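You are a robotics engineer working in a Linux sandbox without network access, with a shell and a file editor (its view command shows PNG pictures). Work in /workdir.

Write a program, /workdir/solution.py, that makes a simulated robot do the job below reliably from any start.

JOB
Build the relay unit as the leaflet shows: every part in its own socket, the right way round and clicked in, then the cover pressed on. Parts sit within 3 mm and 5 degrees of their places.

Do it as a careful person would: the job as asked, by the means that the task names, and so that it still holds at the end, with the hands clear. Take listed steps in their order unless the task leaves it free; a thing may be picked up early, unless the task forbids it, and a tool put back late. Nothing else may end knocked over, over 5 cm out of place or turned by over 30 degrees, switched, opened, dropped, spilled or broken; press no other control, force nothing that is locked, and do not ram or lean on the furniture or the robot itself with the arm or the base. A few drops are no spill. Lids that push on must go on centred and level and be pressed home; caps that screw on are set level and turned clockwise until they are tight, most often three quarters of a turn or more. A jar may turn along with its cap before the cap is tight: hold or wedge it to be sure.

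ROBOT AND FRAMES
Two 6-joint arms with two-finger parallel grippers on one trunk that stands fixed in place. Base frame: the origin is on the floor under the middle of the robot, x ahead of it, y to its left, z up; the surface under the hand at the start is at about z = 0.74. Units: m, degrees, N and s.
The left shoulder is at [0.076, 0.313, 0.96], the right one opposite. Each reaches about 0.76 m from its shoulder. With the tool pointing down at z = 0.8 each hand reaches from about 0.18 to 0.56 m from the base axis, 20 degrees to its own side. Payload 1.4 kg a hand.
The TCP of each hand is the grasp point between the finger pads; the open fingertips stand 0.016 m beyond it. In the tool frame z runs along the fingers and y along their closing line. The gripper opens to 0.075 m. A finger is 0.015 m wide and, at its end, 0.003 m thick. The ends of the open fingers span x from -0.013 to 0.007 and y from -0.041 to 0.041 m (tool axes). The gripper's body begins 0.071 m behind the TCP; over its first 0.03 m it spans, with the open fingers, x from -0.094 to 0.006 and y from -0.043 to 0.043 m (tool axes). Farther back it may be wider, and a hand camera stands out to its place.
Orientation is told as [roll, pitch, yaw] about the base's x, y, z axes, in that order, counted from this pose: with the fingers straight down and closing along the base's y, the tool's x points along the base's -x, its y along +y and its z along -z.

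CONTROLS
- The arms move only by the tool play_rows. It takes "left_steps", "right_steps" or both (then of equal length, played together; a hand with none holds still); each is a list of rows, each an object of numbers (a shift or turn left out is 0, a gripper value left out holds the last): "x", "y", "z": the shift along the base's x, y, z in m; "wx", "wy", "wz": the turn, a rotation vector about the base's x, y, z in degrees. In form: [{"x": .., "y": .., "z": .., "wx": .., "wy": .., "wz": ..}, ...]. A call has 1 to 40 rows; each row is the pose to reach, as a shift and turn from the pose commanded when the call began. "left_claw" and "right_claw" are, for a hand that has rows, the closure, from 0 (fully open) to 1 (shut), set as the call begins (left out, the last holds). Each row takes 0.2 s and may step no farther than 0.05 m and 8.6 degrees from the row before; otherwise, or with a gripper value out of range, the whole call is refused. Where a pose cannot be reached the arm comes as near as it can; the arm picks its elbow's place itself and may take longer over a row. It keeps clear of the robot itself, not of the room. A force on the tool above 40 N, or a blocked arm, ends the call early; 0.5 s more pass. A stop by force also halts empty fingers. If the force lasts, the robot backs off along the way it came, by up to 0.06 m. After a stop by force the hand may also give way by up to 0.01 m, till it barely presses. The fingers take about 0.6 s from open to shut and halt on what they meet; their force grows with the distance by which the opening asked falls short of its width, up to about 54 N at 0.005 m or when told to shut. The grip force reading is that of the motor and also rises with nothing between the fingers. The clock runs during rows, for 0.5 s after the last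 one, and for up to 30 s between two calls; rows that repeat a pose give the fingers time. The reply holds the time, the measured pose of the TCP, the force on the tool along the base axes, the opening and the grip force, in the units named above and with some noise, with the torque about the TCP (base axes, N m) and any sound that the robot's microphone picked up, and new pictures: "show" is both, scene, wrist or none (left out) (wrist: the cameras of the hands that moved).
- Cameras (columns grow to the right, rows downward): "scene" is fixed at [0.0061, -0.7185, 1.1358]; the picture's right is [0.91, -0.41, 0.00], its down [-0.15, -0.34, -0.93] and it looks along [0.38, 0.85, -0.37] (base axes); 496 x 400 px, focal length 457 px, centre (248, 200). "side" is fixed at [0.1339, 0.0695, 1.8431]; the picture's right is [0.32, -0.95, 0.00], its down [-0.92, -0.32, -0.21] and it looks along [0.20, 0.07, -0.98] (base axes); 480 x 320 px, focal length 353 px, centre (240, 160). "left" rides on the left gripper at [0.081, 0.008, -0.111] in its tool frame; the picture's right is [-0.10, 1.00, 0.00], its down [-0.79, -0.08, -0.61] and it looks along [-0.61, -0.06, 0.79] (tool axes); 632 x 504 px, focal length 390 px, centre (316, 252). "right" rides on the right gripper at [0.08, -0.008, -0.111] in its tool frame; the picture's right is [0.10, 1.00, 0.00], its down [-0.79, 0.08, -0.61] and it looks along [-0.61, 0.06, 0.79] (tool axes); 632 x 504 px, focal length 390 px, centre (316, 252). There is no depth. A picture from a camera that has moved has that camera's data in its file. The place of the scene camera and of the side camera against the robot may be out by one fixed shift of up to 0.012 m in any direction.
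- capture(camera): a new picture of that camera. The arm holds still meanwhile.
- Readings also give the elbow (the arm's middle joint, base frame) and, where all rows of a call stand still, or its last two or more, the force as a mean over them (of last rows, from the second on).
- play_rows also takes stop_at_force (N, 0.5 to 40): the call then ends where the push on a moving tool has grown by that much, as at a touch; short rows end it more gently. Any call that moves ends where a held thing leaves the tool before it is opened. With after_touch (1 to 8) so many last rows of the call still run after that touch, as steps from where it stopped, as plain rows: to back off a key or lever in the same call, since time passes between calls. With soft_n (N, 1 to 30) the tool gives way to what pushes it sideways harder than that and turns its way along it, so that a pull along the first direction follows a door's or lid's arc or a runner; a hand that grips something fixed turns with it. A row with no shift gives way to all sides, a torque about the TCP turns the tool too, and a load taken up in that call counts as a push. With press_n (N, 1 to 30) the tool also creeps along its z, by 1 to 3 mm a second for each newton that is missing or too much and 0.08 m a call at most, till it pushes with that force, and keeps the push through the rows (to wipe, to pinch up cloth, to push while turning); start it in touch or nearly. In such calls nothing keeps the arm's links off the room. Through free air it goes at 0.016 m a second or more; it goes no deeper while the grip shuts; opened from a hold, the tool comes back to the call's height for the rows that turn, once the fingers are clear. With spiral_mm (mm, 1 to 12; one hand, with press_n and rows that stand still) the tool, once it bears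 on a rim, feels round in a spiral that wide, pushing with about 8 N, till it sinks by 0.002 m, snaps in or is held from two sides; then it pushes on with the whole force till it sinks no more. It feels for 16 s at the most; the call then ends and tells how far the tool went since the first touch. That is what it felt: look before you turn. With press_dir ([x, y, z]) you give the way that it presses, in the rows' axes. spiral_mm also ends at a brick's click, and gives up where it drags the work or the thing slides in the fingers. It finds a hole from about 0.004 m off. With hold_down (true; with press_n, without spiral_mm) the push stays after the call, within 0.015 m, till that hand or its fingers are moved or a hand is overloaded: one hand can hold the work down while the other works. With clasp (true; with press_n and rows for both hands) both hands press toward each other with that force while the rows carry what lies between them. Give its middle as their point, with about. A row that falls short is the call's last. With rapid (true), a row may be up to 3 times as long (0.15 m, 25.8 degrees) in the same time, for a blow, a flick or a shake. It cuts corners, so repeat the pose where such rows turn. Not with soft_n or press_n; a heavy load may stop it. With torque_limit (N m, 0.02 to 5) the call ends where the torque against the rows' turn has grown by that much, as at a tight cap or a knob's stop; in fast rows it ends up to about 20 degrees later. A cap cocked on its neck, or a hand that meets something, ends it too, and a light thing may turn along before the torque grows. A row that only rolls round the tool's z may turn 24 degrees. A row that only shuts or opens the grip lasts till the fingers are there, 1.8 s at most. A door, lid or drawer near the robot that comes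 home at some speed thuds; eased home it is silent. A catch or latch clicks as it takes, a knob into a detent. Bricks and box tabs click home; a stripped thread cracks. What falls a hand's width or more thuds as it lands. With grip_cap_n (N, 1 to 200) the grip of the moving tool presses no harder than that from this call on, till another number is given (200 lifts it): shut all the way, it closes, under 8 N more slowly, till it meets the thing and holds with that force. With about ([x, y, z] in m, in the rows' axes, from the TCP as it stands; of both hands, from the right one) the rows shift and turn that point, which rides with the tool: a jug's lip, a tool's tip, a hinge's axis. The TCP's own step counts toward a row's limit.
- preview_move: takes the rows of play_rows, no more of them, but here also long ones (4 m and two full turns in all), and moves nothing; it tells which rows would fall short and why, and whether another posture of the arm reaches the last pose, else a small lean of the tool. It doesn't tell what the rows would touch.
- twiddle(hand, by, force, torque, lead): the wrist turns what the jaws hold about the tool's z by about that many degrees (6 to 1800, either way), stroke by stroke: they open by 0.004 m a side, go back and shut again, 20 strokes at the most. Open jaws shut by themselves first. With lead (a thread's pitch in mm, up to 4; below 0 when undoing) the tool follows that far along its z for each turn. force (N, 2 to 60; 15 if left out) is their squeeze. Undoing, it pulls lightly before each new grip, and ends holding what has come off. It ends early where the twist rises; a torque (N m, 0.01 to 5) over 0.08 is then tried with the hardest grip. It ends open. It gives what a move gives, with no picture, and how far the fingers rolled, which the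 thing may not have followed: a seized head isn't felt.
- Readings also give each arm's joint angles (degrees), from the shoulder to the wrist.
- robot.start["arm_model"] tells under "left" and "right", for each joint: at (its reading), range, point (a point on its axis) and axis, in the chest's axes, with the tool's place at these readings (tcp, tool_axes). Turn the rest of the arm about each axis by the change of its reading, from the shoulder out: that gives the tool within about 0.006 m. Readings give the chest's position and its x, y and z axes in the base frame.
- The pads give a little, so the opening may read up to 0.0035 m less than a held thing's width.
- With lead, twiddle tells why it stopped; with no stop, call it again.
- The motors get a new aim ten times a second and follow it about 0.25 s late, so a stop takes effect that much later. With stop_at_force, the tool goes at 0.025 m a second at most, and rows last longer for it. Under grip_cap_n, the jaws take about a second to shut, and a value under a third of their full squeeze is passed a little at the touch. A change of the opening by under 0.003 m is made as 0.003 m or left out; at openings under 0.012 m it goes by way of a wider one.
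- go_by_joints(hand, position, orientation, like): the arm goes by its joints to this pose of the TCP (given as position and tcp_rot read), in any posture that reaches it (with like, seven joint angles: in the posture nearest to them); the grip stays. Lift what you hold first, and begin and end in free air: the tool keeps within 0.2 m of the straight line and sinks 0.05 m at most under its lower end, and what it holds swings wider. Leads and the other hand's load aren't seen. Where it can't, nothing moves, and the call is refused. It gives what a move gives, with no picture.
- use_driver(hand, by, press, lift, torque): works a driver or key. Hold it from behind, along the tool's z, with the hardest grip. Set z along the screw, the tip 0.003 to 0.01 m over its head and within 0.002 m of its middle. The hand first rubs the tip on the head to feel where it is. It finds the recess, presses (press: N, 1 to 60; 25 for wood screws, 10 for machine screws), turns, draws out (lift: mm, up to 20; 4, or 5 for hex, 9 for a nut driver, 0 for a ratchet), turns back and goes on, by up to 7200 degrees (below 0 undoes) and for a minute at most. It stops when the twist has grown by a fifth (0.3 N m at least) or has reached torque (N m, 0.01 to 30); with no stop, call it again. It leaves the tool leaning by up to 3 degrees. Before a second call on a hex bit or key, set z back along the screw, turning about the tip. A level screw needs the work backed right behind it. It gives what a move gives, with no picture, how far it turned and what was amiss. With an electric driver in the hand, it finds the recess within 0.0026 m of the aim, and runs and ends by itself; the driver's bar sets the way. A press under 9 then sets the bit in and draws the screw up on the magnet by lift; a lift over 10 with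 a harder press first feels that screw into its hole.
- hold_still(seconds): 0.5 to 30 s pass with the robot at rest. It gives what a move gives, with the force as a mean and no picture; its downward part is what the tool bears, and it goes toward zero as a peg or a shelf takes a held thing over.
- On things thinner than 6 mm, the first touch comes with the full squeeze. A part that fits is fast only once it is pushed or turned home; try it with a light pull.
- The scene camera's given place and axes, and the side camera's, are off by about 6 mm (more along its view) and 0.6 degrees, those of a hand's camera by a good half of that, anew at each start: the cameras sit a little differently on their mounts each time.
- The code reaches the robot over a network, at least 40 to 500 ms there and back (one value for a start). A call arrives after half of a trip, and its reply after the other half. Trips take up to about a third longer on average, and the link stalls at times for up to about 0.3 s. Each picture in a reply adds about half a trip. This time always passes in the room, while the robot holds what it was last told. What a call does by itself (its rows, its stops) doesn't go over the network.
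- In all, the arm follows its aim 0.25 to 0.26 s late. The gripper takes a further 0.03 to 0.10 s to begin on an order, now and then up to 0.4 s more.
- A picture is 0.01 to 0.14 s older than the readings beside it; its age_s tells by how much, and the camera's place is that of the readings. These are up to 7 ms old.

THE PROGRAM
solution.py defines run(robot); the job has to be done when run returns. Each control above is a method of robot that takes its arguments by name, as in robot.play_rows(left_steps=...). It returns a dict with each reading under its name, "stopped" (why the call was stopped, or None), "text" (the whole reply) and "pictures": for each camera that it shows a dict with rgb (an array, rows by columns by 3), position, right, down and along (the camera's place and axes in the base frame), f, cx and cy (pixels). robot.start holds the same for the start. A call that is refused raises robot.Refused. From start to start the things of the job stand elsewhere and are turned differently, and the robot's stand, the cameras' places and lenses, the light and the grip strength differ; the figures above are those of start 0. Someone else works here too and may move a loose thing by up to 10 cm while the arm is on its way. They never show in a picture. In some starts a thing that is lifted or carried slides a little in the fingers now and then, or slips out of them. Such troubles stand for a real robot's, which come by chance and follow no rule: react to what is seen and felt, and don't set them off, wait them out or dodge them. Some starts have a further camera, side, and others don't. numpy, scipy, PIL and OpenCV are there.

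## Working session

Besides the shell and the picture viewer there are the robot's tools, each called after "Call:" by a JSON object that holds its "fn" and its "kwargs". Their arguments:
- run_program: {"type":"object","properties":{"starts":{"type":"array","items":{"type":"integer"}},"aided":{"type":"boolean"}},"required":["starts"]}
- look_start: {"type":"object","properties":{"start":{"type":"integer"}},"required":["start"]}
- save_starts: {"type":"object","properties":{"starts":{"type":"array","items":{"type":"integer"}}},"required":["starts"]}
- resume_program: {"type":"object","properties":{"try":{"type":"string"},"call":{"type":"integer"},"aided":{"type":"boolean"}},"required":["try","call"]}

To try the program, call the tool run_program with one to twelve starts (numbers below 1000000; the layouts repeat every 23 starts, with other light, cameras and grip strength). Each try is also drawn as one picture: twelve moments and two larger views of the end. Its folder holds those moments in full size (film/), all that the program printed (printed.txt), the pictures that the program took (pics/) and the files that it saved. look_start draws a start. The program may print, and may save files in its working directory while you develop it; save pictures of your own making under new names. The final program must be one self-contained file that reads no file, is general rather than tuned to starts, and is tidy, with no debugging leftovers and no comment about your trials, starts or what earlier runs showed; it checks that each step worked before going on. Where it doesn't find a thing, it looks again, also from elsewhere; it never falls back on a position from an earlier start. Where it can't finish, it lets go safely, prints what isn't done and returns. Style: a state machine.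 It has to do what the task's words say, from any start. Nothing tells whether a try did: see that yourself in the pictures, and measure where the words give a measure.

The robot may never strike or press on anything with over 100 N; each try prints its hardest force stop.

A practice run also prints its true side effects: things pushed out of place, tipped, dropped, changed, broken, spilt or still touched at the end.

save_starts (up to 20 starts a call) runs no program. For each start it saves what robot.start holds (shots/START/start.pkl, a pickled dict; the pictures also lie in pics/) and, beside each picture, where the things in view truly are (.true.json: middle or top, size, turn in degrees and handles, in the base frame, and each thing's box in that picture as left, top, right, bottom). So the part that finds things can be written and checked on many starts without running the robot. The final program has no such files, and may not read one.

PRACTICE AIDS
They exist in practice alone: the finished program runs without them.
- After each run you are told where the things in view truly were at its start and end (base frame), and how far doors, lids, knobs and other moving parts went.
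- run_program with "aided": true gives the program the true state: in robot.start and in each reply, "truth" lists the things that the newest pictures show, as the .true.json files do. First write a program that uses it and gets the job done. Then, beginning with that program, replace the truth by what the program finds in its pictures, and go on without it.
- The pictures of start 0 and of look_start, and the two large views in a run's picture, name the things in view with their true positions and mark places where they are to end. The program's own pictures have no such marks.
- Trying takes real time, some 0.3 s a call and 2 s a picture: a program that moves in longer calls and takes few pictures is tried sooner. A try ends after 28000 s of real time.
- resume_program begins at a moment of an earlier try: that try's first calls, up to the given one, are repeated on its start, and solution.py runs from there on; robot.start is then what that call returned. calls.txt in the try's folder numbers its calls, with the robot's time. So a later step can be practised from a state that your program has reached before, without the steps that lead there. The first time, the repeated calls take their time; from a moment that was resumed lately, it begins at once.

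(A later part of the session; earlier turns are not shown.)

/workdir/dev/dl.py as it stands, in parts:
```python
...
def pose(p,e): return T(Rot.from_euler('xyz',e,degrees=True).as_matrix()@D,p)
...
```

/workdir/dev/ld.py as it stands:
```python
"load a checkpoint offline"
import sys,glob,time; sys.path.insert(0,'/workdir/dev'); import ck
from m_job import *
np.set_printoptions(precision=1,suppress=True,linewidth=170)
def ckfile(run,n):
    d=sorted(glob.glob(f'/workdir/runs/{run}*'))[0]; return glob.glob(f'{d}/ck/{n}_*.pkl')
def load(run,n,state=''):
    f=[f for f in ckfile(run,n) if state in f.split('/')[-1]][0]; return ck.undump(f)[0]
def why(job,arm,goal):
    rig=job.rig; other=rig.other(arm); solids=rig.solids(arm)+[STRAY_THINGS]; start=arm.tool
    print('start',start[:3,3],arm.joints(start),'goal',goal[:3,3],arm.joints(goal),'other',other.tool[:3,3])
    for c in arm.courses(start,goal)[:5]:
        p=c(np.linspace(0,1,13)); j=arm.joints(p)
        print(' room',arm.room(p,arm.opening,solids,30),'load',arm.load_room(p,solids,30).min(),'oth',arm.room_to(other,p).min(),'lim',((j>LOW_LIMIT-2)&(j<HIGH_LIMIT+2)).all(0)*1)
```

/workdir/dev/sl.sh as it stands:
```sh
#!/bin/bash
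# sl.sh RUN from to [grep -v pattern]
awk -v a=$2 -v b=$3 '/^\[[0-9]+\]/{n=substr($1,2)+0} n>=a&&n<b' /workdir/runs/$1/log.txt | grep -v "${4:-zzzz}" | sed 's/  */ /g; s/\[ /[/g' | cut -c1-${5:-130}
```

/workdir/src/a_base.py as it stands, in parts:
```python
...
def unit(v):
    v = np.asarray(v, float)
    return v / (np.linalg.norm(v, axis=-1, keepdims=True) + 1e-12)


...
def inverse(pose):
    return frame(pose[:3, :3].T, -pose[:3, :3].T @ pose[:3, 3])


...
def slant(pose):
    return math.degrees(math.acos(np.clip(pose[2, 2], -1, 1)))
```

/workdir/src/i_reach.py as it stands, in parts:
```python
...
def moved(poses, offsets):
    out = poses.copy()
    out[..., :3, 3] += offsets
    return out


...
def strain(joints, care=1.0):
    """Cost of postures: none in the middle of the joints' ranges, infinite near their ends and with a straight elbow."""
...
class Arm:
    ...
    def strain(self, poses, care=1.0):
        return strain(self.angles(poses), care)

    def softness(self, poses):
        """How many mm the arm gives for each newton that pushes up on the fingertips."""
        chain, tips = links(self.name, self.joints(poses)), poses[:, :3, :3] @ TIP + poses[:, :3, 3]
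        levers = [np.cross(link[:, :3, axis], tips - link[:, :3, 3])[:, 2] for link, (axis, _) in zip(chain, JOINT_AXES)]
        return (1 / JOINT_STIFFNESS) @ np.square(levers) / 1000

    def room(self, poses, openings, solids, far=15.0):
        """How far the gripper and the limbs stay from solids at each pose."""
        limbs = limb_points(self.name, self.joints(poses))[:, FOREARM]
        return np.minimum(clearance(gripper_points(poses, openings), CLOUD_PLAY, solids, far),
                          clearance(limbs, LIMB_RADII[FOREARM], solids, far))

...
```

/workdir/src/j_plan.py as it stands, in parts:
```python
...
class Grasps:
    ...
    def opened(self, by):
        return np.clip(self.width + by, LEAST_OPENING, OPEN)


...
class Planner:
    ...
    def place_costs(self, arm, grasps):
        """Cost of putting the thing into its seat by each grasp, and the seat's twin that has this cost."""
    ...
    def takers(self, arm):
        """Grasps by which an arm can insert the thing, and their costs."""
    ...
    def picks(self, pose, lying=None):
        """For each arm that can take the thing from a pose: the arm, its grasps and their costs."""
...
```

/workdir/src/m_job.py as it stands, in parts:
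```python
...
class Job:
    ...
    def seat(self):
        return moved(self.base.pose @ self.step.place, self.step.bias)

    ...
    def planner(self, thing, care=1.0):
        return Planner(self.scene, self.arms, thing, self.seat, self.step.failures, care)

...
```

```bash
cd /workdir/dev; cat > t41.py <<'E'
from ld import *
def brk(run,n,state):
    job=load(run,n,state); p=job.planner(job.thing); print(run,n,job.thing.kind.name,'seat',job.seat[:3,3])
    for arm in job.arms.values():
        g,c=p.takers(arm)
        if not len(c): print(' ',arm.name,'none'); continue
        for i in range(min(2,len(c))):
            cc,tw=p.place_costs(arm,g[i:i+1]); pose=(p.seat@p.kind.twins[tw[0]]@g.pose[i])[None]
            eye=unit(pose[:,:3,:3]@(inverse(arm.mount)[:3,3]-TIP))[0,2]
            print(' ',arm.name,'%.1f'%c[i],'grip',g.grip[i],'tilt %.0f'%(180-slant(pose[0])),'strain %.1f'%arm.strain(pose)[0],'soft %.1f'%arm.softness(pose)[0],'eye %.2f'%eye,'g %.1f'%g.cost[i],'room',[round(float(arm.room(moved(pose,l*UP),o,p.solids,8.)[0]),1) for o,l in ((g.width[i],0),(g[i].opened(6),0),(g[i].opened(6),14))],len(c))
    plan=p.plan(p.picks(job.thing.pose)); print('  plan',plan.state,plan.cost,[(a.name,round(c.min(),1)) for a,g,c in p.picks(job.thing.pose)])
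    return job,p,plan
if __name__=='__main__':
    brk('032_start7',765,'pick'); brk('032_start2',460,'pick'); brk('032_start7',516,'pick')
E
python t41.py
```

```text
032_start7 765 blue fuse seat [574.7  47.  763. ]
  left 5.0 grip 0 tilt 31 strain 0.0 soft 5.9 eye 0.46 g 1.2 room [4.3, 4.3, 8.0] 26
  left 5.0 grip 0 tilt 31 strain 0.0 soft 5.9 eye 0.46 g 1.2 room [4.3, 4.3, 8.0] 26
  right none
  plan hand over 13.01092156700303 [('left', np.float64(1.5)), ('right', np.float64(1.5))]
032_start2 460 blue fuse seat [478.8 108.7 763.8]
  left 0.6 grip 1 tilt 1 strain 0.0 soft 3.2 eye 0.85 g 0.3 room [3.8, 3.8, 8.0] 110
  left 0.6 grip 1 tilt 1 strain 0.0 soft 3.2 eye 0.85 g 0.3 room [3.8, 3.8, 8.0] 110
  right 6.0 grip 1 tilt 30 strain 1.8 soft 5.7 eye 0.45 g 0.5 room [4.3, 4.3, 8.0] 28
  right 6.0 grip 1 tilt 30 strain 1.8 soft 5.7 eye 0.45 g 0.5 room [4.3, 4.3, 8.0] 28
  plan None inf []
032_start7 516 yellow fuse seat [576.3 132.6 763.3]
  left 3.1 grip 1 tilt 14 strain 1.8 soft 5.0 eye 0.95 g 0.3 room [2.6, 3.5, 8.0] 44
  left 3.1 grip 1 tilt 14 strain 1.8 soft 5.0 eye 0.95 g 0.3 room [2.6, 3.5, 8.0] 44
  right none
  plan None inf []
```

```bash
cd /workdir; dev/sl.sh 032_start7 404 530 "close in\|meet\|choose\|thing\|down \[\|review\|inspect\| pick \|s drag" 130 | head -40; dev/sl.sh 032_start3 415 640 "close in\|meet\|choose\|thing\|down \[\|review\|held\| hold\| insert \| push \|recover" 100 | head -64
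```

```text
 first 114.69 0.89 [-0. 1. 0.] [634.6 25.6 742.2]
 drag left tilt 32.00 [14.8 83.7 0. ] [0. 0. 3.5] [-19. 70.2 53.7 26.5 -4. -78.1]
 dragged [-1.9 0. 0.7] [15.9 80. 0.4]
 first 95.12 0.87 [-0. 1. -0.] [650.3 101.2 742.4]
 drag left tilt 32.00 [-4.2 23.6 0. ] [2.9 -16.3 2.8] [-19.7 71. 49.4 31.2 -10.6 72.8]
 dragged [-2.1 0.5 0.4] [-5.5 15.1 -1.9]
 first 125.92 0.88 [-0. 1. -0.] [649.7 114.3 742.2]
 drag left tilt 32.00 [-4.2 23.6 0. ] [3. -16.7 1.7] [-16.5 65.3 64. 22.8 9.3 -99.7]
 dragged [-2.3 0.1 0.5] [-3.5 19.7 -2.3]
 first 106.87 0.87 [-0. 1. -0.] [647.7 134.4 742.2]
 drag left tilt 36.00 [4.2 23.6 0. ] [-2.9 -16.7 3.8] [-15.4 65.6 60.1 22.2 -12.3 45.2]
 dragged [-4.4 1.1 0.9] [1.6 7.4 -2. ]
 first 45.18 0.86 [-0. 1. 0.] [649.6 137.9 742.3]
 drag left tilt 32.00 [12. 20.8 0. ] [-9.1 -15.8 2.8] [-11.8 65.4 61.1 23.9 -2.5 -52.3]
 dragged [1.3 -1. 0.9] [6.1 17.5 -2.9]
 first 105.23 0.84 [-0. 1. 0.] [658.8 146.8 742.3]
 drag left tilt 24.00 [-10.4 59.1 0. ] [3.2 -18.3 1.5] [-16.7 72.6 45.4 41.2 -8. 100.8]
 dragged [-0.8 0.8 0.3] [-12.8 51.3 -0.8]
 first 109.93 0.88 [0. 1. -0.] [664.6 175.8 742.2]
 drag left tilt 40.00 [-12. 20.8 0. ] [9.5 -16.5 4. ] [-8.7 69.8 52.7 21.9 -14.9 18.6]
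 dragged [-2.5 0.6 -0.3] [-12.3 18. -2.3]
 first 131.84 0.89 [0. 1. 0.] [651.5 192.4 742.3]
 gripped 17.30 of 19.00 off [0.2 1.6 -0.5 -0.6 -0. -0.5]
[526] 393s hold yellow fuse
 held 0.78 [1.8 0. -2.5 -0.1 1.2 -0.1]
 plan left set down 13.97
[527] 394s set_down yellow fuse
 held 0.73 [1.3 0.1 -0.3 0. -3. -0. ]
[415] 321s inspect yellow fuse
 first 93.65 0.88 [0. 1. 0.] [561.1 -287.9 749.9]
[420] 326s pick yellow fuse
 plan right hand over 7.37 tilt 15.00 grasp 2.31 19.00 0.00
 gripped 17.40 of 19.00 off [2. 0.6 -0. -0.1 0.2 0.2]
 plan right hand over 4.18
[433] 334s hand_over yellow fuse
 gripped 3.80 of 4.50 off [-0.4 -0.3 -1.9 -0.4 -0.1 0.4]
 lowered [-0.8 -0. 3.3 0. 0.5 -0.4] 0.77 [1.7 -1.6 1.1] 0
 leant [0.9 0.1 3.2 -1.6 0.1 179.7] [-0.8 0.3 9.4]
 pushed 17 [-0.4 1.1 16.7] 0
 pushed 23 [-1.5 1.8 23.9] 0
 pushed 29 [-1.2 0.7 27.2] 0
 lowered [0.3 -0.1 2.9 -0.4 0.2 -0.2] 0.28 [0. -0.7 3. ] 0
 leant [-0.1 0.1 2.7 1.3 0.8 -180. ] [1.2 0.8 11.6]
 pushed 17 [0.7 -0.1 17.4] 0
 pushed 23 [-0.1 0.7 23.8] 0
 pushed 29 [1.8 0.7 28.3] 0
 lowered [0.5 -0.3 1.2 -0. 0.8 0.1] 0.52 [-3.8 0.6 2.4] 0
 leant [0.3 -0.4 1.5 -0.3 2. 0.1] [-0.6 -1. 9. ]
 pushed 17 [1.6 -0.3 16.5] 0
 pushed 23 [-0.2 0.3 22.6] 0
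 pushed 29 [-0.3 0.3 27.5] 0
 lowered [-1.1 -0.3 2.3 -0.2 0.9 0.3] 1.10 [1.2 -1.2 3.7] 0
 leant [-1.1 -0.3 2.3 -0.2 1.4 0.3] [0.6 -1. 10.2]
 pushed 17 [-0.4 0.6 17.5] 0
 pushed 23 [0.5 -1. 24.1] 0
 pushed 29 [0.3 -0.2 27.7] 0
 lowered [-1.9 0.2 1.1 -0.2 1.2 -0.1] 1.90 [-1.5 0.1 2.3] 0
 leant [0.8 -0.2 -0.4 0.3 -0.4 179.7] [-1. -0.7 8.1]
 pushed 17 [3.1 -0.7 17.5] 0
 pushed 23 [-1.5 -0.7 22.9] 0
 pushed 29 [0.7 -0.8 27.9] 0
 lowered [-1.4 0.2 1.6 -0.3 0.2 -0.2] 1.38 [-0.6 0.4 2.2] 0
 leant [1.3 -0.2 0.9 -0.9 -0.7 179.7] [-0.8 -0.1 8.9]
 pushed 17 [-1.3 0.2 17.3] 0
 pushed 23 [1.1 0.3 22.2] 0
 pushed 29 [1.8 -1.6 27. ] 0
[566] 438s put_aside yellow fuse
[570] 441s search yellow fuse
[572] 443s inspect yellow fuse
 first 212.07 0.86 [0. 0. 1.] [284.4 103.6 749.6]
[575] 448s pick yellow fuse
 gripped 4.00 of 4.50 off [0.3 -0.4 -0.9 0.1 -0. -0.1]
 lowered [0.1 0. -0.6 -0.1 -0.4 0.2] 0.06 [-1.1 0.8 1. ] 0
 leant [0.1 0. -1.4 -0.1 -0.4 0.4] [-1. -0.1 9. ]
 pushed 17 [0.5 -0.6 15.7] 0
 pushed 23 [-0.1 0.4 23.2] 0
 pushed 29 [1.2 0.5 28.1] 0
 lowered [-0.1 0.1 -0.1 0.1 -0. 0. ] 0.08 [1.5 -0.5 1.2] 0
 leant [-0. 0.1 -1.5 0.3 -0.4 -0. ] [1.8 -1.2 9. ]
 pushed 17 [0.9 -0.8 15.8] 0
 pushed 23 [-0.3 0.1 22.1] 0
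 pushed 29 [1.4 -0.7 27.6] 0
 lowered [-1.3 0.1 1.5 -0.1 0.4 -0.2] 1.33 [3.2 -0.9 0.9] 0
 leant [1.8 -0.4 -1.7 -0.1 0.5 179.5] [4.5 -2.1 6.8]
 pushed 17 [0.1 0.1 16.6] 0
 pushed 23 [2. -1.8 23.4] 0
 pushed 29 [-0.7 0.1 27.9] 1
[634] 495s release yellow fuse
[637] 497s inspect blue fuse
 first 132.54 0.91 [0. 1. -0.] [518.7 -229.8 749.7]
```

```bash
cd /workdir; wc -l src/*.py; cat src/m_job.py
```

```text
   114 src/a_base.py
   151 src/b_shape.py
   243 src/c_models.py
   267 src/d_fit.py
   151 src/e_arm.py
   132 src/f_bench.py
   178 src/g_parts.py
   300 src/h_scene.py
   199 src/i_reach.py
   335 src/j_plan.py
   173 src/k_rig.py
   144 src/l_hand.py
   397 src/m_job.py
  2784 total
from l_hand import *

# ----------------------------------------------------------------------------- the job

BOARD_SEAT, COVER_SEAT = shift(z=23.8), shift(z=0.2)
PATIENCE = 70
# How far beyond its seat, as the camera sees it, a thing is aimed after each push that fails.
BIASES = (0.0, 0.0, 1.5, -1.5, 3.0, -3.0)
# Direction from the shoulder, reach, height over the bench and outward lean of the hand for each survey picture.
SURVEY = [(25, 260, 220, 0), (-5, 260, 220, 0), (-45, 260, 220, 0), (-30, 420, 190, 8), (-5, 420, 190, 8),
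          (15, 420, 190, 8), (10, 260, 220, 0)]


class Step:
    """One line of the leaflet: a kind of thing and its seat, which for the board is in the nest and else on the board."""

    def __init__(self, kind, place):
        self.kind, self.place = kind, place
        self.failures, self.troubles, self.misses, self.bias = [], 0, 0, np.zeros(3)


def leaflet_steps():
    return ([Step(BOARD, BOARD_SEAT)]
            + [Step(RELAYS[colour], shift(x, 0, 1.2)) for colour, x in zip(RELAY_COLOURS, COLUMNS)]
            + [Step(FUSES[colour], shift(x, 39, 1.2)) for colour, x in zip(FUSE_COLOURS, COLUMNS)]
            + [Step(BLOCK, shift(x, -42.05, 1.2)) for x in COLUMNS]
            + [Step(SINK, shift(0, -41, 1.2)), Step(RADIO, shift(0, 39, 1.2)), Step(COVER, COVER_SEAT)])


class Job:
    """A state machine: each state is a method that returns the next one."""

    def __init__(self, robot):
        self.scene = Scene()
        self.rig = Hands(robot, self.scene)
        self.arms = self.rig.arms
        self.steps, self.patience = leaflet_steps(), PATIENCE
        self.base = self.thing = self.plan = self.origin = None
        self.last_seen = {}

    def work(self):
        state = self.survey
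        while state and self.patience > -20:
            self.patience -= 1
            try:
                state = state()
            except (Trouble, ValueError) as trouble:
                print(f"{state.__name__}: {trouble}")
                state = self.recover
        print("Not done: " + ", ".join(step.kind.name for step in self.steps) if self.steps else "The relay unit is built.")

    # ---- helpers

    @property
    def step(self):
        return self.steps[0]

    @property
    def seat(self):
        return moved(self.base.pose @ self.step.place, self.step.bias)

    @property
    def holder(self):
        return next((arm for arm in self.arms.values() if arm.held), None)

    def misfit(self, thing):
        """How far a thing's foot is beside its seat at the worst corner, and how high over it."""
        corners = np.array([(x, y, 0) for x in (-1, 1) for y in (-1, 1)]) * (thing.kind.shape.high - thing.kind.shape.low) / 2
        misses = [carry(inverse(self.seat @ twin) @ thing.pose, corners) - corners for twin in thing.kind.twins]
        return min((np.abs(miss[:, :2]).max(), miss[:, 2].mean()) for miss in misses)

    def candidates(self):
        return [thing for thing in self.scene.things if thing.kind is self.step.kind]

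    def planner(self, thing, care=1.0):
        return Planner(self.scene, self.arms, thing, self.seat, self.step.failures, care)

    def fit_base(self, view):
        self.rig.fit_thing(self.base, view, 2.0, 0.5, 0.65)
        if self.step.kind is not BOARD:
            self.scene.fixtures["nest"].pose = self.base.pose @ inverse(BOARD_SEAT)

    def sight_seat(self, arm):
        """Find the held thing and its seat in one picture."""
        view = self.rig.look(arm)
        self.rig.fit_held(arm, view, 0.7, 2.0)
        self.fit_base(view)

    def lift(self, arm, by):
        self.rig.line(arm, moved(arm.tool, by), 7)

    # ---- states

    def survey(self):
        views = []
        for arm in (self.arms["right"], self.arms["left"]):
            self.rig.set_opening(arm, 0)
            for azimuth, reach, height, tilt in SURVEY:
                foot = shift(*shoulder(arm.name)[:2], TABLE + height) @ spin(2, azimuth * SIDE[arm.name])
                self.rig.travel(arm, foot @ shift(reach) @ spin(1, 180 - tilt))
                views.append(self.rig.look(arm))
        if not all(self.scene.find_nest(views, name) for name in SIDE):
            raise Trouble("the nest was not found")
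        self.scene.find_fixtures(views)
        self.scene.find_board(views)
        self.scene.find_cover(views)
        for radius, view in itertools.product((250, 450), sorted(views, key=lambda view: view.pose[2, 3])):
            self.scene.find_parts(view, view.pose[:3, 3], radius, False)
        self.base = self.scene.fixtures["nest"]
        return self.choose

    def choose(self):
        if not self.steps or self.patience < 0:
            return self.finish
        things = self.candidates()
        if not things:
            return self.search

        def effort(thing):
            planner = self.planner(thing)
            return planner.plan(planner.picks(thing.pose)).cost

        self.thing = min(things, key=effort) if len(things) > 1 else things[0]
        return self.inspect

    def inspect(self):
        """Look at the chosen thing from near by, until it is clear how it lies."""
        thing, scene = self.thing, self.scene
        self.last_seen[thing.kind] = thing.middle
        view = self.rig.view_of(thing.middle, 170 if thing.kind.small else 280)
        scene.things.remove(thing)
        if not thing.kind.small:
            self.rig.fit_thing(thing, view, 4, 3)
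            scene.rest(thing, view)
            scene.things.append(thing)
            return self.pick
        scene.find_parts(view, thing.middle, 25, True)
        found = [part for part in scene.things if np.linalg.norm(part.middle - thing.middle) < 25 and part.kind is thing.kind]
        scene.refresh(view)
        if not found:
            return self.choose
        self.thing = part = min(found, key=lambda part: np.linalg.norm(part.middle - thing.middle))
        eyes = [view.pose[:3, 3]]
        trace("first", view, part.kind.shape, part.pose, part.lead, part.guesses[0].quality)  # dev
        say("first", part.lead, part.guesses[0].quality, part.pose[2, :3], part.middle)  # dev
        while len(eyes) < 4 and (part.lead < 200 or part.guesses[0].quality < 0.8):
            view = self.rig.view_of(part.middle, 170, eyes)
            eyes.append(view.pose[:3, 3])
            scene.review(part, view)
            trace("review", view, part.kind.shape, part.pose, part.lead, part.guesses[0].quality)  # dev
            say("review", part.lead, part.guesses[0].quality, part.pose[2, :3])  # dev
        return self.pick if part.plausible and part.kind is thing.kind else self.choose

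    def pick(self):
        thing, rig, planner = self.thing, self.rig, self.planner(self.thing)
        plan, twist, lying = planner.plan(planner.picks(thing.pose)), np.eye(4), None
        if thing.kind.small and plan.cost > 12:
            rough = planner.rough_pick(thing.pose)
            if rough.cost + 10 < plan.cost:
                plan, twist, lying = rough, inverse(thing.pose) @ rough.pose, thing.pose
        if not plan.arm:
            return self.drag
        arm, grasp = plan.arm, plan.grasp
        goal = thing.pose @ twist @ grasp.pose
        back = way_out(goal)
        say("plan", arm.name, plan.state, plan.cost, "tilt", 180 - slant(goal), "grasp", grasp.cost, grasp.width, apart(twist, np.eye(4))[1])  # dev

        def locate():
            view = rig.look(arm)
            rig.fit_thing(thing, view, (2, 2, 1), (1.5, 1.5, 3))
            self.scene.rest(thing, view)
            return thing.pose @ twist @ grasp.pose

        rig.set_opening(arm, planner.pick_costs(arm, thing.pose @ twist, grasp[None], lying)[1][0])
        height = 14 if thing.kind.small else 24
        rig.travel(arm, moved(goal, (height + 16) * back))
        goal = rig.close_in(arm, locate(), locate, back, height, 1.0)
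        low = gripper_points(goal[None], arm.opening)[0, :, 2].min() - carry(thing.pose, thing.kind.skin)[:, 2].min()
        touch_down = 2.5 * (low < 1.5)
        rig.line(arm, shift(z=-touch_down) @ goal, 3, 0.0 if touch_down else 0.8)
        for _ in range(2):
            say("down", carry(arm.tool, TIP) - carry(goal, TIP), touch_down)  # dev
            if touch_down or np.linalg.norm(carry(arm.tool, TIP) - carry(goal, TIP)) < 1.6:
                break
            rig.approach(arm, goal, back)
        self.origin = thing.pose = thing.pose @ twist
        rig.take(arm, thing, grasp)
        self.lift(arm, 30 * back)
        return self.hold

    def drag(self):
        """Rake a part that can't be taken where it lies to a better place."""
        thing, rig = self.thing, self.rig
        plan = self.planner(thing).drag(thing.pose) if thing.kind.small else None
        if plan is None:
            raise Trouble(f"there is no way to take the {thing.kind.name}")
        arm, goal, pull = plan
        offset = goal[:3, 3] - thing.middle
        above = UP * (carry(thing.pose, thing.kind.skin)[:, 2].max() + 6 - carry(goal, TIP)[2])
        say("drag", arm.name, "tilt", 180 - slant(goal), pull, carry(goal, TIP) - thing.middle, arm.angles(goal))  # dev

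        def locate():
            view = rig.look(arm)
            rig.fit_thing(thing, view, (2, 2, 1), (1.5, 1.5, 3))
            self.scene.rest(thing, view)
            return frame(goal[:3, :3], thing.middle + offset)

        rig.set_opening(arm, 0)
        rig.travel(arm, moved(goal, above + 18 * UP))
        start = locate()
        for _ in range(2):
            rig.line(arm, moved(start, above), 4, 0.8)
        rig.line(arm, start, 4, 0.0)
        self.step.failures.append((arm.name, start))
        rig.rake(arm, start, pull, 1.5 if above[2] > 10 else 4.0)
        say("dragged", arm.force, carry(arm.tool, TIP) - carry(start, TIP))  # dev
        thing.pose = moved(thing.pose, 0.8 * (carry(arm.tool, TIP) - carry(start, TIP)) * (1, 1, 0))
        self.lift(arm, 35 * UP)
        return self.choose

    def hold(self):
        """See how the thing sits in the fingers, and decide what to do with it."""
        arm = self.holder
        self.rig.fit_held(arm, self.rig.look(arm), 2.0, 6.0)
        self.plan = self.planner(self.thing, 0.2).plan([(arm, arm.grasp[None], np.zeros(1))])
        say("plan", arm.name, self.plan.state, self.plan.cost)  # dev
        if not self.plan.arm or self.patience < 0:
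            return self.put_aside
        return {"insert": self.insert, "hand over": self.hand_over, "set down": self.set_down}[self.plan.state]

    def hand_over(self):
        thing, rig, plan = self.thing, self.rig, self.plan
        giver, taker, offset = plan.arm, rig.other(plan.arm), np.eye(4)

        def locate():
            nonlocal offset
            offset = rig.fit_meeting(giver, taker, offset)
            thing.pose = inverse(offset) @ thing.pose
            return thing.pose @ plan.taker.pose

        rig.travel(giver, plan.pose @ giver.grasp.pose)
        goal = thing.pose @ plan.taker.pose
        back = -goal[:3, 2]
        rig.set_opening(taker, plan.taker.opened(9))
        rig.travel(taker, moved(goal, 50 * back))
        goal = locate()
        for height, tolerance in ((22, 1.0), (0, 1.0)):
            goal = rig.close_in(taker, goal, locate, back, height, tolerance)
        rig.take(taker, thing, plan.taker)
        rig.let_go(giver, 8)
        rig.line(giver, giver.tool @ shift(z=-50), 8)
        rig.travel(giver, giver.home)
        return self.hold

    def set_down(self):
        rig, plan, arm = self.rig, self.plan, self.plan.arm
        back = way_out(plan.pose @ arm.grasp.pose)
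        rig.travel(arm, moved(plan.pose @ arm.grasp.pose, 30 * UP))
        rig.fit_held(arm, rig.look(arm), 1.0, 3.0)
        rig.approach(arm, moved(plan.pose @ arm.grasp.pose, 10 * UP), UP)
        rig.line(arm, moved(plan.pose @ arm.grasp.pose, -3 * UP), 3, 0.0)
        rig.let_go(arm, 14)
        self.lift(arm, 35 * back)
        return self.choose

    def insert(self):
        """Lower the held thing onto its seat, until it stands in the middle of it."""
        thing, rig, arm, kind = self.thing, self.rig, self.plan.arm, self.thing.kind
        twin = min(kind.twins, key=lambda twin: apart(self.seat @ twin, self.plan.pose)[1])

        def locate():
            self.sight_seat(arm)
            return self.seat @ twin @ arm.grasp.pose

        rig.travel(arm, moved(self.seat @ twin @ arm.grasp.pose, (kind.depth + 22) * UP))
        goal = locate()
        for attempt in range(5):
            goal = rig.close_in(arm, goal, locate, UP, kind.depth + 6, 0.6)
            rig.line(arm, moved(goal, -2 * UP), 3, 0.0)
            goal = locate()
            beside, height = self.misfit(thing)
            say("lowered", step_to(self.seat @ twin, thing.pose) / STEP_UNITS, beside, arm.force, rig.clicks)  # dev
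            tolerance = (0.9 if kind.small else 2.0) + 0.2 * attempt
            if rig.clicks or beside < tolerance + 2 * (height < kind.depth - 2.5):
                return self.push
        raise Trouble(f"the {kind.name} did not find its seat")

    def push(self):
        """Press the thing in, lightly at first and harder only if it has found its way."""
        thing, rig, arm, step = self.thing, self.rig, self.plan.arm, self.step
        rig.lean(arm, thing.pose[:3, 3], 9)
        self.sight_seat(arm)
        beside, height = self.misfit(thing)
        say("leant", step_to(self.seat, thing.pose) / STEP_UNITS, arm.force)  # dev
        found = beside < 4 and height < thing.kind.catch + 2.7
        for newtons in (17, 23, 29):
            if found and thing.kind is not BOARD and (not rig.clicks or thing.kind is COVER):
                rig.lean(arm, thing.pose[:3, 3], newtons)
                say("pushed", newtons, arm.force, rig.clicks)  # dev
        if rig.clicks or (found and thing.kind is BOARD):
            return self.release
        rig.lean(arm, thing.pose[:3, 3], 0)
        step.misses += 1
        step.bias = BIASES[step.misses % len(BIASES)] * unit((thing.middle - (arm.tool @ inverse(arm.mount))[:3, 3]) * (1, 1, 0))
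        if step.misses % 2 == 0:
            raise Trouble(f"the {thing.kind.name} did not go in")
        self.lift(arm, 22 * UP)
        return self.hold

    def release(self):
        """Let go of the seated thing, which is now a piece of the unit; the board, which doesn't click, is looked at."""
        thing, rig, arm = self.thing, self.rig, self.plan.arm
        rig.clicks = 0
        rig.lean(arm, thing.pose[:3, 3], 0)
        rig.let_go(arm, 6)
        if thing.kind is BOARD:
            self.lift(arm, 30 * UP)
            view = rig.look(arm)
            self.fit_base(view)
            rig.fit_thing(thing, view, 2.0, 2.0)
            self.step.bias = np.zeros(3)
            say("seated", step_to(self.seat, thing.pose) / STEP_UNITS)  # dev
            if max(self.misfit(thing)) > 2.2:
                raise Trouble("the board does not lie in the nest")
            self.base = thing
        else:
            self.base.kind = self.base.kind.joined(thing.kind, self.step.place)
            self.scene.things.remove(thing)
        self.steps, self.patience = self.steps[1:], PATIENCE
        if thing.kind is not BOARD:
            self.lift(arm, 30 * UP)
        return self.choose

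    def search(self):
        """Look for the present step's thing, first where it was last."""
        kind, scene = self.step.kind, self.scene
        spots = [np.array((x, y, TABLE)) for x in range(270, 700, 140) for y in range(-480, 601, 180) if scene.on_mat((x, y)) > 0]
        last = self.last_seen.get(kind, scene.fixtures["nest"].middle) * (1, 1, 0) + TABLE * UP
        views = []
        for spot in [last, last] + sorted(spots, key=lambda spot: np.linalg.norm(spot - last)):
            views.append(self.rig.view_of(spot, 250 if kind.small else 330, [view.pose[:3, 3] for view in views[-1:]]))
            scene.refresh(views[-1])
            if not kind.small:
                (scene.find_board if kind is BOARD else scene.find_cover)(views[-3:])
            if self.candidates():
                return self.choose
        raise Trouble(f"no {kind.name} is in sight")

    def recover(self):
        """Get the hands clear after a trouble, and go on from what they hold."""
        rig = self.rig
        if self.holder and rig.clicks:
            return self.release
        for arm in self.arms.values():
            if arm.held and arm.opening < max(arm.grasp.width - 4.5, 0.6):
                self.last_seen[arm.held.kind] = arm.held.middle
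                self.scene.things = [thing for thing in self.scene.things if thing is not arm.held]
                arm.held = None
            if not arm.held and arm.shut and arm.opening > 0.6:
                rig.set_opening(arm, min(OPEN, arm.opening + 10))
            if arm.tool[2, 3] < TABLE + 90:
                if self.steps:
                    self.step.failures.append((arm.name, arm.tool))
                rig.lean(arm, arm.tool[:3, 3], 0)
                self.lift(arm, 35 * UP + (15 * (arm.tool[0, 3] < 350), 0, 0))
        if self.holder:
            self.step.troubles += 1
            return self.hold if self.step.troubles % 3 else self.put_aside
        if self.base is None:
            self.patience -= PATIENCE // 3
            return self.survey if self.patience > 0 else self.finish
        return self.choose

    def put_aside(self):
        """Lay the held thing down: a part on a free spot, however it sits in the fingers, a big thing where it was."""
        rig, thing, arm = self.rig, self.thing, self.holder
        if not thing.kind.small:
            self.plan = Plan(0, arm, arm.grasp, "set down", self.origin)
            return self.set_down
        spot = min(self.planner(thing).free_spots(), key=lambda spot: np.linalg.norm(spot - shoulder(arm.name)))
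        x, y, _ = spot - shoulder(arm.name)
        goal = shift(*spot) @ spin(2, math.degrees(math.atan2(y, x))) @ spin(1, 180) @ shift(*-TIP)
        rig.travel(arm, moved(goal, 55 * UP))
        rig.line(arm, moved(goal, -6 * UP), 5, 0.0)
        rig.let_go(arm, 20)
        self.lift(arm, 45 * UP)
        self.last_seen[thing.kind] = spot
        self.scene.things.remove(thing)
        return self.choose

    def finish(self):
        for arm in self.arms.values():
            self.rig.travel(arm, arm.home)


def run(robot):
    Job(robot).work()
```

```bash
cd /workdir; cat src/l_hand.py src/k_rig.py
```

```text
from k_rig import *

# ----------------------------------------------------------------------------- working by sight


def squared(kind, grip, pose):
    """The tool's pose in a thing's frame, turned and shifted so that the pads lie on the faces of a grip."""
    axis, solid = kind.grips[grip]
    touch = carry(pose, (0, 0, 10))
    closing = np.eye(3)[axis] * np.sign(pose[axis, 1])
    centred = np.where(np.arange(3) == axis, (solid.low + solid.high) / 2, touch)
    fingers = unit(pose[:3, 2] - closing * (pose[:3, 2] @ closing))
    return frame(np.c_[np.cross(closing, fingers), closing, fingers], centred - 10 * fingers)


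def single_grasp(kind, grip, pose):
    return Grasps(kind, pose[None], np.array([grip]))[0]


def grip_trust(grasp, mm, degrees):
    """Information matrix of a held thing's pose: it can only slide and turn between the pads."""
    to_touch = step_map(grasp.pose @ shift(z=10))
    return to_touch.T @ stiffness((mm, 0.15, mm), (0.4, degrees, 0.4)) @ to_touch


def ray_doubt(pose, point, eye, across, along, degrees):
    """Covariance of a pose of which a point is known better across a camera's ray than along it."""
    ray, back = unit(carry(pose, point) - eye) @ pose[:3, :3], step_map(shift(*-point))
    doubt = np.linalg.inv(stiffness(across, degrees))
    doubt[:3, :3] += along ** 2 * np.outer(ray, ray)
    return back @ doubt @ back.T


def best_fit(fits, enough):
    """The first fit that is good enough, else the best."""
    best = None
    for fit in fits:
        if best is None or fit.quality > best.quality + 0.03:
            best = fit
        if best.quality > enough:
            break
    return best


class Hands(Rig):
    """Takes, follows and releases things with the help of the hands' cameras."""

    def close_in(self, arm, goal, locate, back, height, tolerance):
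        """Bring the tool to a height behind a pose, which locate finds anew each time; return that pose."""
        for attempt in range(6):
            self.approach(arm, moved(goal, height * back), back)
            goal = locate()
            miss = carry(goal, TIP) + height * back - carry(arm.tool, TIP)
            say("close in", height, miss, np.linalg.norm(np.cross(miss, back)), apart(goal, arm.tool)[1])  # dev
            worst = max(np.linalg.norm(np.cross(miss, back)), abs(miss @ back) / 3, apart(goal, arm.tool)[1] / 2)
            if worst < tolerance * (1 + 0.2 * attempt):
                break
        return goal

    def take(self, arm, thing, grasp):
        """Shut the fingers on a thing that lies between them."""
        pose = inverse(thing.pose) @ arm.tool
        self.set_opening(arm, 0)
        say("gripped", arm.opening, "of", grasp.width, "off", step_to(grasp.pose, pose) / STEP_UNITS)  # dev
        if not max(grasp.width - 4.5, 0.6) < arm.opening < grasp.width + 3:
            raise Trouble(f"the fingers did not close on the {thing.kind.name} as they should")
        arm.held, arm.grasp = thing, single_grasp(grasp.kind, grasp.grip, squared(grasp.kind, grasp.grip, pose))
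        thing.in_hand = True

    def let_go(self, arm, by):
        self.set_opening(arm, arm.grasp.opened(by))
        arm.held.in_hand, arm.held = self.other(arm).held is arm.held, None

    @staticmethod
    def held_at(arm, view, pose):
        arm.grasp, arm.held.pose = single_grasp(arm.held.kind, arm.grasp.grip, inverse(pose) @ view.tool), pose

    def fit_held(self, arm, view, mm, degrees):
        """Find the held thing between the fingers; unless it has slid, its distance counts only in part."""
        kind, grasp = arm.held.kind, arm.grasp
        if arm.opening < max(grasp.width - 4.5, 0.6):
            raise Trouble(f"the {kind.name} has left the fingers")
        square = single_grasp(kind, grasp.grip, squared(kind, grasp.grip, grasp.pose))
        prior, trust = view.tool @ inverse(square.pose), grip_trust(square, mm, degrees)
        starts = (view.tool @ shift(x, 0, z + 10) @ spin(1, angle) @ shift(z=-10) @ inverse(grasp.pose)
                  for angle, x, z in itertools.product((0, -12, 12), (0, -4, 4), (0, -4, 4)))
        best = best_fit((fit_pose(kind.shape, start, [view], (8, 4, 2), prior, trust / 4 if number else trust)
                         for number, start in enumerate(starts)), 0.72)
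        trace("held", view, kind.shape, best.pose, best.quality)  # dev
        say("held", best.quality, step_to(grasp.pose, inverse(best.pose) @ view.tool) / STEP_UNITS)  # dev
        if best.quality < 0.38:
            raise Trouble(f"the {kind.name} in the hand could not be made out")
        middle = carry(best.pose, kind.shape.middle)
        ray, change = unit(middle - view.pose[:3, 3]), middle - carry(prior, kind.shape.middle)
        if kind.small and np.linalg.norm(np.cross(change, ray)) < max(0.8, mm):
            best.pose = moved(best.pose, -0.6 * (change @ ray) * ray)
        self.held_at(arm, view, best.pose)

    def fit_thing(self, thing, view, mm, degrees, good=0.7):
        """Find a thing that stands still near its known pose."""
        trust = np.linalg.inv(about_middle(thing.kind, thing.pose, mm, degrees))
        others = [(other.kind.shape, other.pose) for other in self.scene.everything([thing])
                  if other.kind is not LEAFLET and np.linalg.norm(other.middle - thing.middle) < thing.kind.radius + 30]
        best = best_fit((fit_pose(thing.kind.shape, thing.pose, [view], reaches, thing.pose, trust, others, len(reaches) - 2)
                         for reaches in ((6, 3, 2), (18, 9, 4, 2))), good)
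        trace("thing", view, thing.kind.shape, best.pose, best.quality)  # dev
        say("thing", thing.kind.name, best.quality, step_to(thing.pose, best.pose) / STEP_UNITS)  # dev
        if best.quality < good - 0.15:
            raise Trouble(f"the {thing.kind.name} is not where it was")
        thing.pose = best.pose

    def fit_meeting(self, giver, taker, offset):
        """Find an offered thing and each hand's fingers in the two hands' pictures.

        offset carries the taker's poses into the giver's frame; it is returned anew.
        """
        own, theirs, thing = self.look(giver), self.look(taker), giver.held
        shapes = {arm: fingers_shape(round(2 * arm.opening) / 2) for arm in (giver, taker)} | {thing: thing.kind.shape}
        poses = {giver: own.tool, taker: offset @ theirs.tool, thing: own.tool @ inverse(giver.grasp.pose)}
        info = np.zeros((12, 12))
        info[:6, :6], info[6:, 6:] = grip_trust(giver.grasp, 2.0, 3.0), stiffness(3.0, 0.7)
        for view, target in ((theirs, giver), (own, taker), (own, thing), (theirs, thing)):
            theirs.pose, pose = poses[taker] @ inverse(taker.mount), poses[target]
            rows = np.c_[np.eye(6) * (target is thing), np.eye(6) * (target is taker)]
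            rows[:, 6:] -= step_map(inverse(poses[taker]) @ pose) * (view is theirs)
            point, along, degrees = (thing.kind.shape.middle, 2.5, 1.0) if target is thing else (TIP, 6.0, 2.0)
            noise = ray_doubt(pose, point, view.pose[:3, 3], 0.25, along, degrees)
            trust = np.linalg.inv(rows @ np.linalg.inv(info) @ rows.T + noise / 4)
            others = [(shapes[key], poses[key]) for key in poses if key not in (target, self.arms[view.hand])]
            ray = unit(pose[:3, 3] - (own if view is theirs else theirs).pose[:3, 3])
            fit = best_fit((fit_pose(shapes[target], moved(pose, mm * ray), [view], (6, 3, 2) if target is thing else (12, 6, 3, 2),
                                     pose, trust, others) for mm in (0, -2.5, 2.5)), 0.78)
            trace("meet", view, shapes[target], fit.pose, fit.quality)  # dev
            say("meet", view.hand[0], target is thing, fit.count, fit.quality, (carry(fit.pose, point) - carry(pose, point)) @ view.pose[:3, :3])  # dev
            if fit.quality > (0.45 if target is thing else 0.6):
                weight = np.linalg.inv(4 * np.linalg.inv(fit.info + stiffness(50, 30)) + noise)
                info += rows.T @ weight @ rows
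                change = np.linalg.solve(info, rows.T @ weight @ step_to(pose, fit.pose))
                poses[thing], poses[taker] = nudge(poses[thing], change[:6]), nudge(poses[taker], change[6:])
            elif view is own and target is thing:
                self.fit_held(giver, own, 2.0, 6.0)
                poses[thing] = thing.pose
        self.held_at(giver, own, poses[thing])
        return poses[taker] @ inverse(theirs.tool)
from j_plan import *

# ----------------------------------------------------------------------------- the robot's controls

STRAY_THINGS = box(3000, 3000, TABLE - 200, TABLE + 32)


class Trouble(Exception):
    """A move or a check did not go as it should."""


def camera_pose(picture):
    along = unit(picture["along"])
    right = unit(np.cross(picture["down"], along))
    return frame(np.c_[right, np.cross(along, right), along], 1000 * np.array(picture["position"]))


def between(start, goal, mm, degrees=4.0):
    """Poses along the straight line to a goal, so far apart at most."""
    count = math.ceil(max(*np.divide(apart(start, goal), (mm, degrees)), 1))
    return [blend(start, goal, (i + 1) / count) for i in range(count)]


class Rig:
    """Moves the arms to true poses and takes pictures."""

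    def __init__(self, robot, scene):
        self.robot, self.scene = robot, scene
        self.arms = {name: Arm(name, scene.calibration) for name in SIDE}
        self.clicks = 0
        self.note(robot.start)
        for arm in self.arms.values():
            arm.aim = arm.reading
            self.find_mount(arm, robot.start["pictures"][arm.name])

    def other(self, arm):
        return self.arms[OTHER[arm.name]]

    def note(self, reply):
        for name, arm in self.arms.items():
            roll, pitch, yaw = reply[name + "_tcp_rot"]
            turned = spin(2, yaw) @ spin(1, pitch) @ spin(0, roll) @ spin(1, 180)
            arm.reading = shift(*1000 * np.array(reply[name + "_position"])) @ turned
            arm.opening = 1000 * reply[name + "_opening"]
            arm.force = np.array(reply[name + "_contact_force"])
            if arm.held:
                arm.held.pose = arm.tool @ inverse(arm.grasp.pose)

    @staticmethod
    def find_mount(arm, picture):
        """Find where the camera truly sits, from its view of the open fingers."""
        nominal = inverse(camera_pose(picture)) @ arm.reading
        view = View(picture, np.eye(4))
        view.blockers = [(PALM, nominal)]
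        fits = [fit_pose(fingers_shape(OPEN), nominal @ shift(x, y), [view], (14, 7, 3, 2), nominal, stiffness(3, 0.3), blind=0)
                for x, y in itertools.product((-3, 0, 3), repeat=2)]
        arm.mount = max(fits, key=lambda fit: fit.quality).pose

    def look(self, arm):
        picture = self.robot.capture(camera=arm.name)["pictures"][arm.name]
        view = View(picture, None)
        view.hand, view.mount, view.joints = arm.name, arm.mount, joints_for(arm.name, arm.reading)
        view.blockers = [(fingers_shape(round(2 * arm.opening) / 2), arm.mount), (PALM, arm.mount)]
        self.scene.place_views([view])
        view.number = self.robot.n  # dev
        if balance(view):
            arm.gain = view.gain
        view.gain = arm.gain
        return view

    def play(self, arm, aims, **options):
        """Play rows through poses, given as readings; return why they ended early, if they did."""
        rows = []
        for aim in sum((between(a, b, 48, 8.3) for a, b in zip([arm.aim, *aims], aims)), []):
            step = np.r_[(aim[:3, 3] - arm.aim[:3, 3]) / 1000, np.degrees(turn_of(aim[:3, :3] @ arm.aim[:3, :3].T))]
            rows.append(dict(zip(("x", "y", "z", "wx", "wy", "wz"), step.tolist())))
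        try:
            reply = self.robot.play_rows(**{arm.name + "_steps": rows}, **options)
        except self.robot.Refused as refusal:
            raise Trouble(f"a move was refused: {refusal}") from refusal
        self.note(reply)
        self.clicks += any(sound in reply["text"] for sound in ("snap", "click"))
        stopped = reply["stopped"] or ("out of reach" if "out of reach" in reply["text"] else None)
        arm.aim = arm.reading if stopped else aims[-1]
        return stopped

    def follow(self, arm, poses, learn=0.6):
        """Move through true poses; a share of what the arm falls short by is made up for in the next move."""
        aims = [self.scene.calibration.reading_for(arm.name, pose) for pose in poses]
        aims.append(aims[-1])
        for first in range(0, len(aims), 24):
            stopped = self.play(arm, aims[first:first + 24])
            if stopped:
                raise Trouble(f"the {arm.name} arm was stopped: {stopped}")
        arm.aim = blend(arm.aim, arm.reading, learn)

    def line(self, arm, goal, mm=12.0, learn=0.6):
        """Move straight to a pose, by so many mm a row."""
        self.follow(arm, between(arm.tool, goal, mm), learn)

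    def approach(self, arm, goal, back):
        """Come to a pose slowly from behind it, so that the joints' friction leaves the same error each time."""
        behind = moved(goal, 14 * back)
        self.follow(arm, between(arm.tool, behind, 12) + between(behind, goal, 3), 0.8)

    @staticmethod
    def bent(arm, reading, point, newtons):
        """The joint angles to aim at so that a point in the tool's frame pushes down: the joints are springs."""
        joints = joints_for(arm.name, reading)
        levers = (step_map(shift(*point)) @ jacobian(links(arm.name, joints)))[:3] / 1000
        bend = np.degrees(np.degrees(-newtons * reading[2, :3] @ levers) / JOINT_STIFFNESS)
        return joints + bend * min(1, 165 / (apart(reading, links(arm.name, joints + bend)[-1])[0] + 1e-9))

    def lean(self, arm, point, newtons):
        """Push down at a point where the hand bears on something."""
        start, goal = joints_for(arm.name, arm.aim), self.bent(arm, arm.reading, carry(inverse(arm.tool), point), newtons)
        distance, degrees = apart(arm.aim, links(arm.name, goal)[-1])
        count = math.ceil(max(distance / 14, degrees / 2.5, 2))
        shares = np.minimum(1, np.arange(1, count + 3) / count)[:, None]
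        self.play(arm, list(links(arm.name, start + shares * (goal - start))[-1]))

    def rake(self, arm, start, pull, newtons):
        """Draw the fingertips from a pose along the bench while they push down, and make up for what they lag behind."""
        first, done, more = arm.tool, np.zeros(3), pull
        for _ in range(2):
            poses = [moved(start, done)] * 2 + between(moved(start, done), moved(start, done + more), 7)
            readings = [self.scene.calibration.reading_for(arm.name, pose) for pose in poses + poses[-1:]]
            self.play(arm, [links(arm.name, self.bent(arm, reading, TIP, newtons))[-1] for reading in readings])
            lag = (pull + carry(first, TIP) - carry(arm.tool, TIP)) @ unit(pull)
            done, more = done + more, unit(pull) * np.clip(lag, 1, 25)
        self.lean(arm, carry(arm.tool, TIP), 0)

    def set_opening(self, arm, opening):
        arm.shut = opening == 0
        self.play(arm, [arm.aim], **{arm.name + "_claw": float(1 - opening / OPEN)})

    def route(self, arm, goal):
        """Poses along a free way to a goal, or None; an empty hand that might be in the way goes home first."""
        other, start, leaflet = self.other(arm), arm.tool, self.scene.fixtures.get("leaflet")
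        if not other.held and apart(other.tool, other.home)[0] > 30 and not np.allclose(goal, arm.home):
            self.travel(other, other.home)
        groups = [FURNITURE, self.scene.solids([arm.held, leaflet]), leaflet.solids() if leaflet else [], [STRAY_THINGS]]
        raised = [shift(z=height) @ pose for height in (40, 90) for pose in (start, goal)]
        middle = shift(270, SIDE[arm.name] * 180, TABLE + 200) @ spin(2, SIDE[arm.name] * -30) @ spin(1, 180)
        drawn_in = moved(start, 50 * UP + 110 * unit((shoulder(arm.name) - start[:3, 3]) * (1, 1, 0)))
        detours = ([], raised[:2], raised[2:], [middle], [drawn_in], [arm.home], [raised[0], arm.home, raised[1]])
        for (wanted, count), stops in itertools.product(((22, 4), (10, 4), (3, 3)), detours):
            poses = [start, *stops, goal]
            ways = (arm.way(a, b, groups[:count], other, wanted) for a, b in zip(poses, poses[1:]))
            legs = list(itertools.takewhile(bool, ways))
            if len(legs) > len(stops):
                return sum(legs, [])
        return None

    def travel(self, arm, goal):
        poses = self.route(arm, goal)
        if poses is None:
            raise Trouble(f"the {arm.name} arm found no free way")
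        self.follow(arm, poses)

    def view_of(self, point, distance, earlier=()):
        """Look at a point with the free hand that sees it best."""
        options = []
        for arm in self.arms.values():
            if not arm.held:
                poses, costs = arm.viewpoints(point, distance, FURNITURE + self.scene.solids(), earlier)
                options += [(costs[i], arm, poses[i]) for i in np.argsort(costs)[:3] if np.isfinite(costs[i])]
        for _, arm, pose in sorted(options, key=lambda option: option[0]):
            poses = self.route(arm, pose)
            if poses:
                self.follow(arm, poses)
                return self.look(arm)
        raise Trouble("no hand can see the spot")
```

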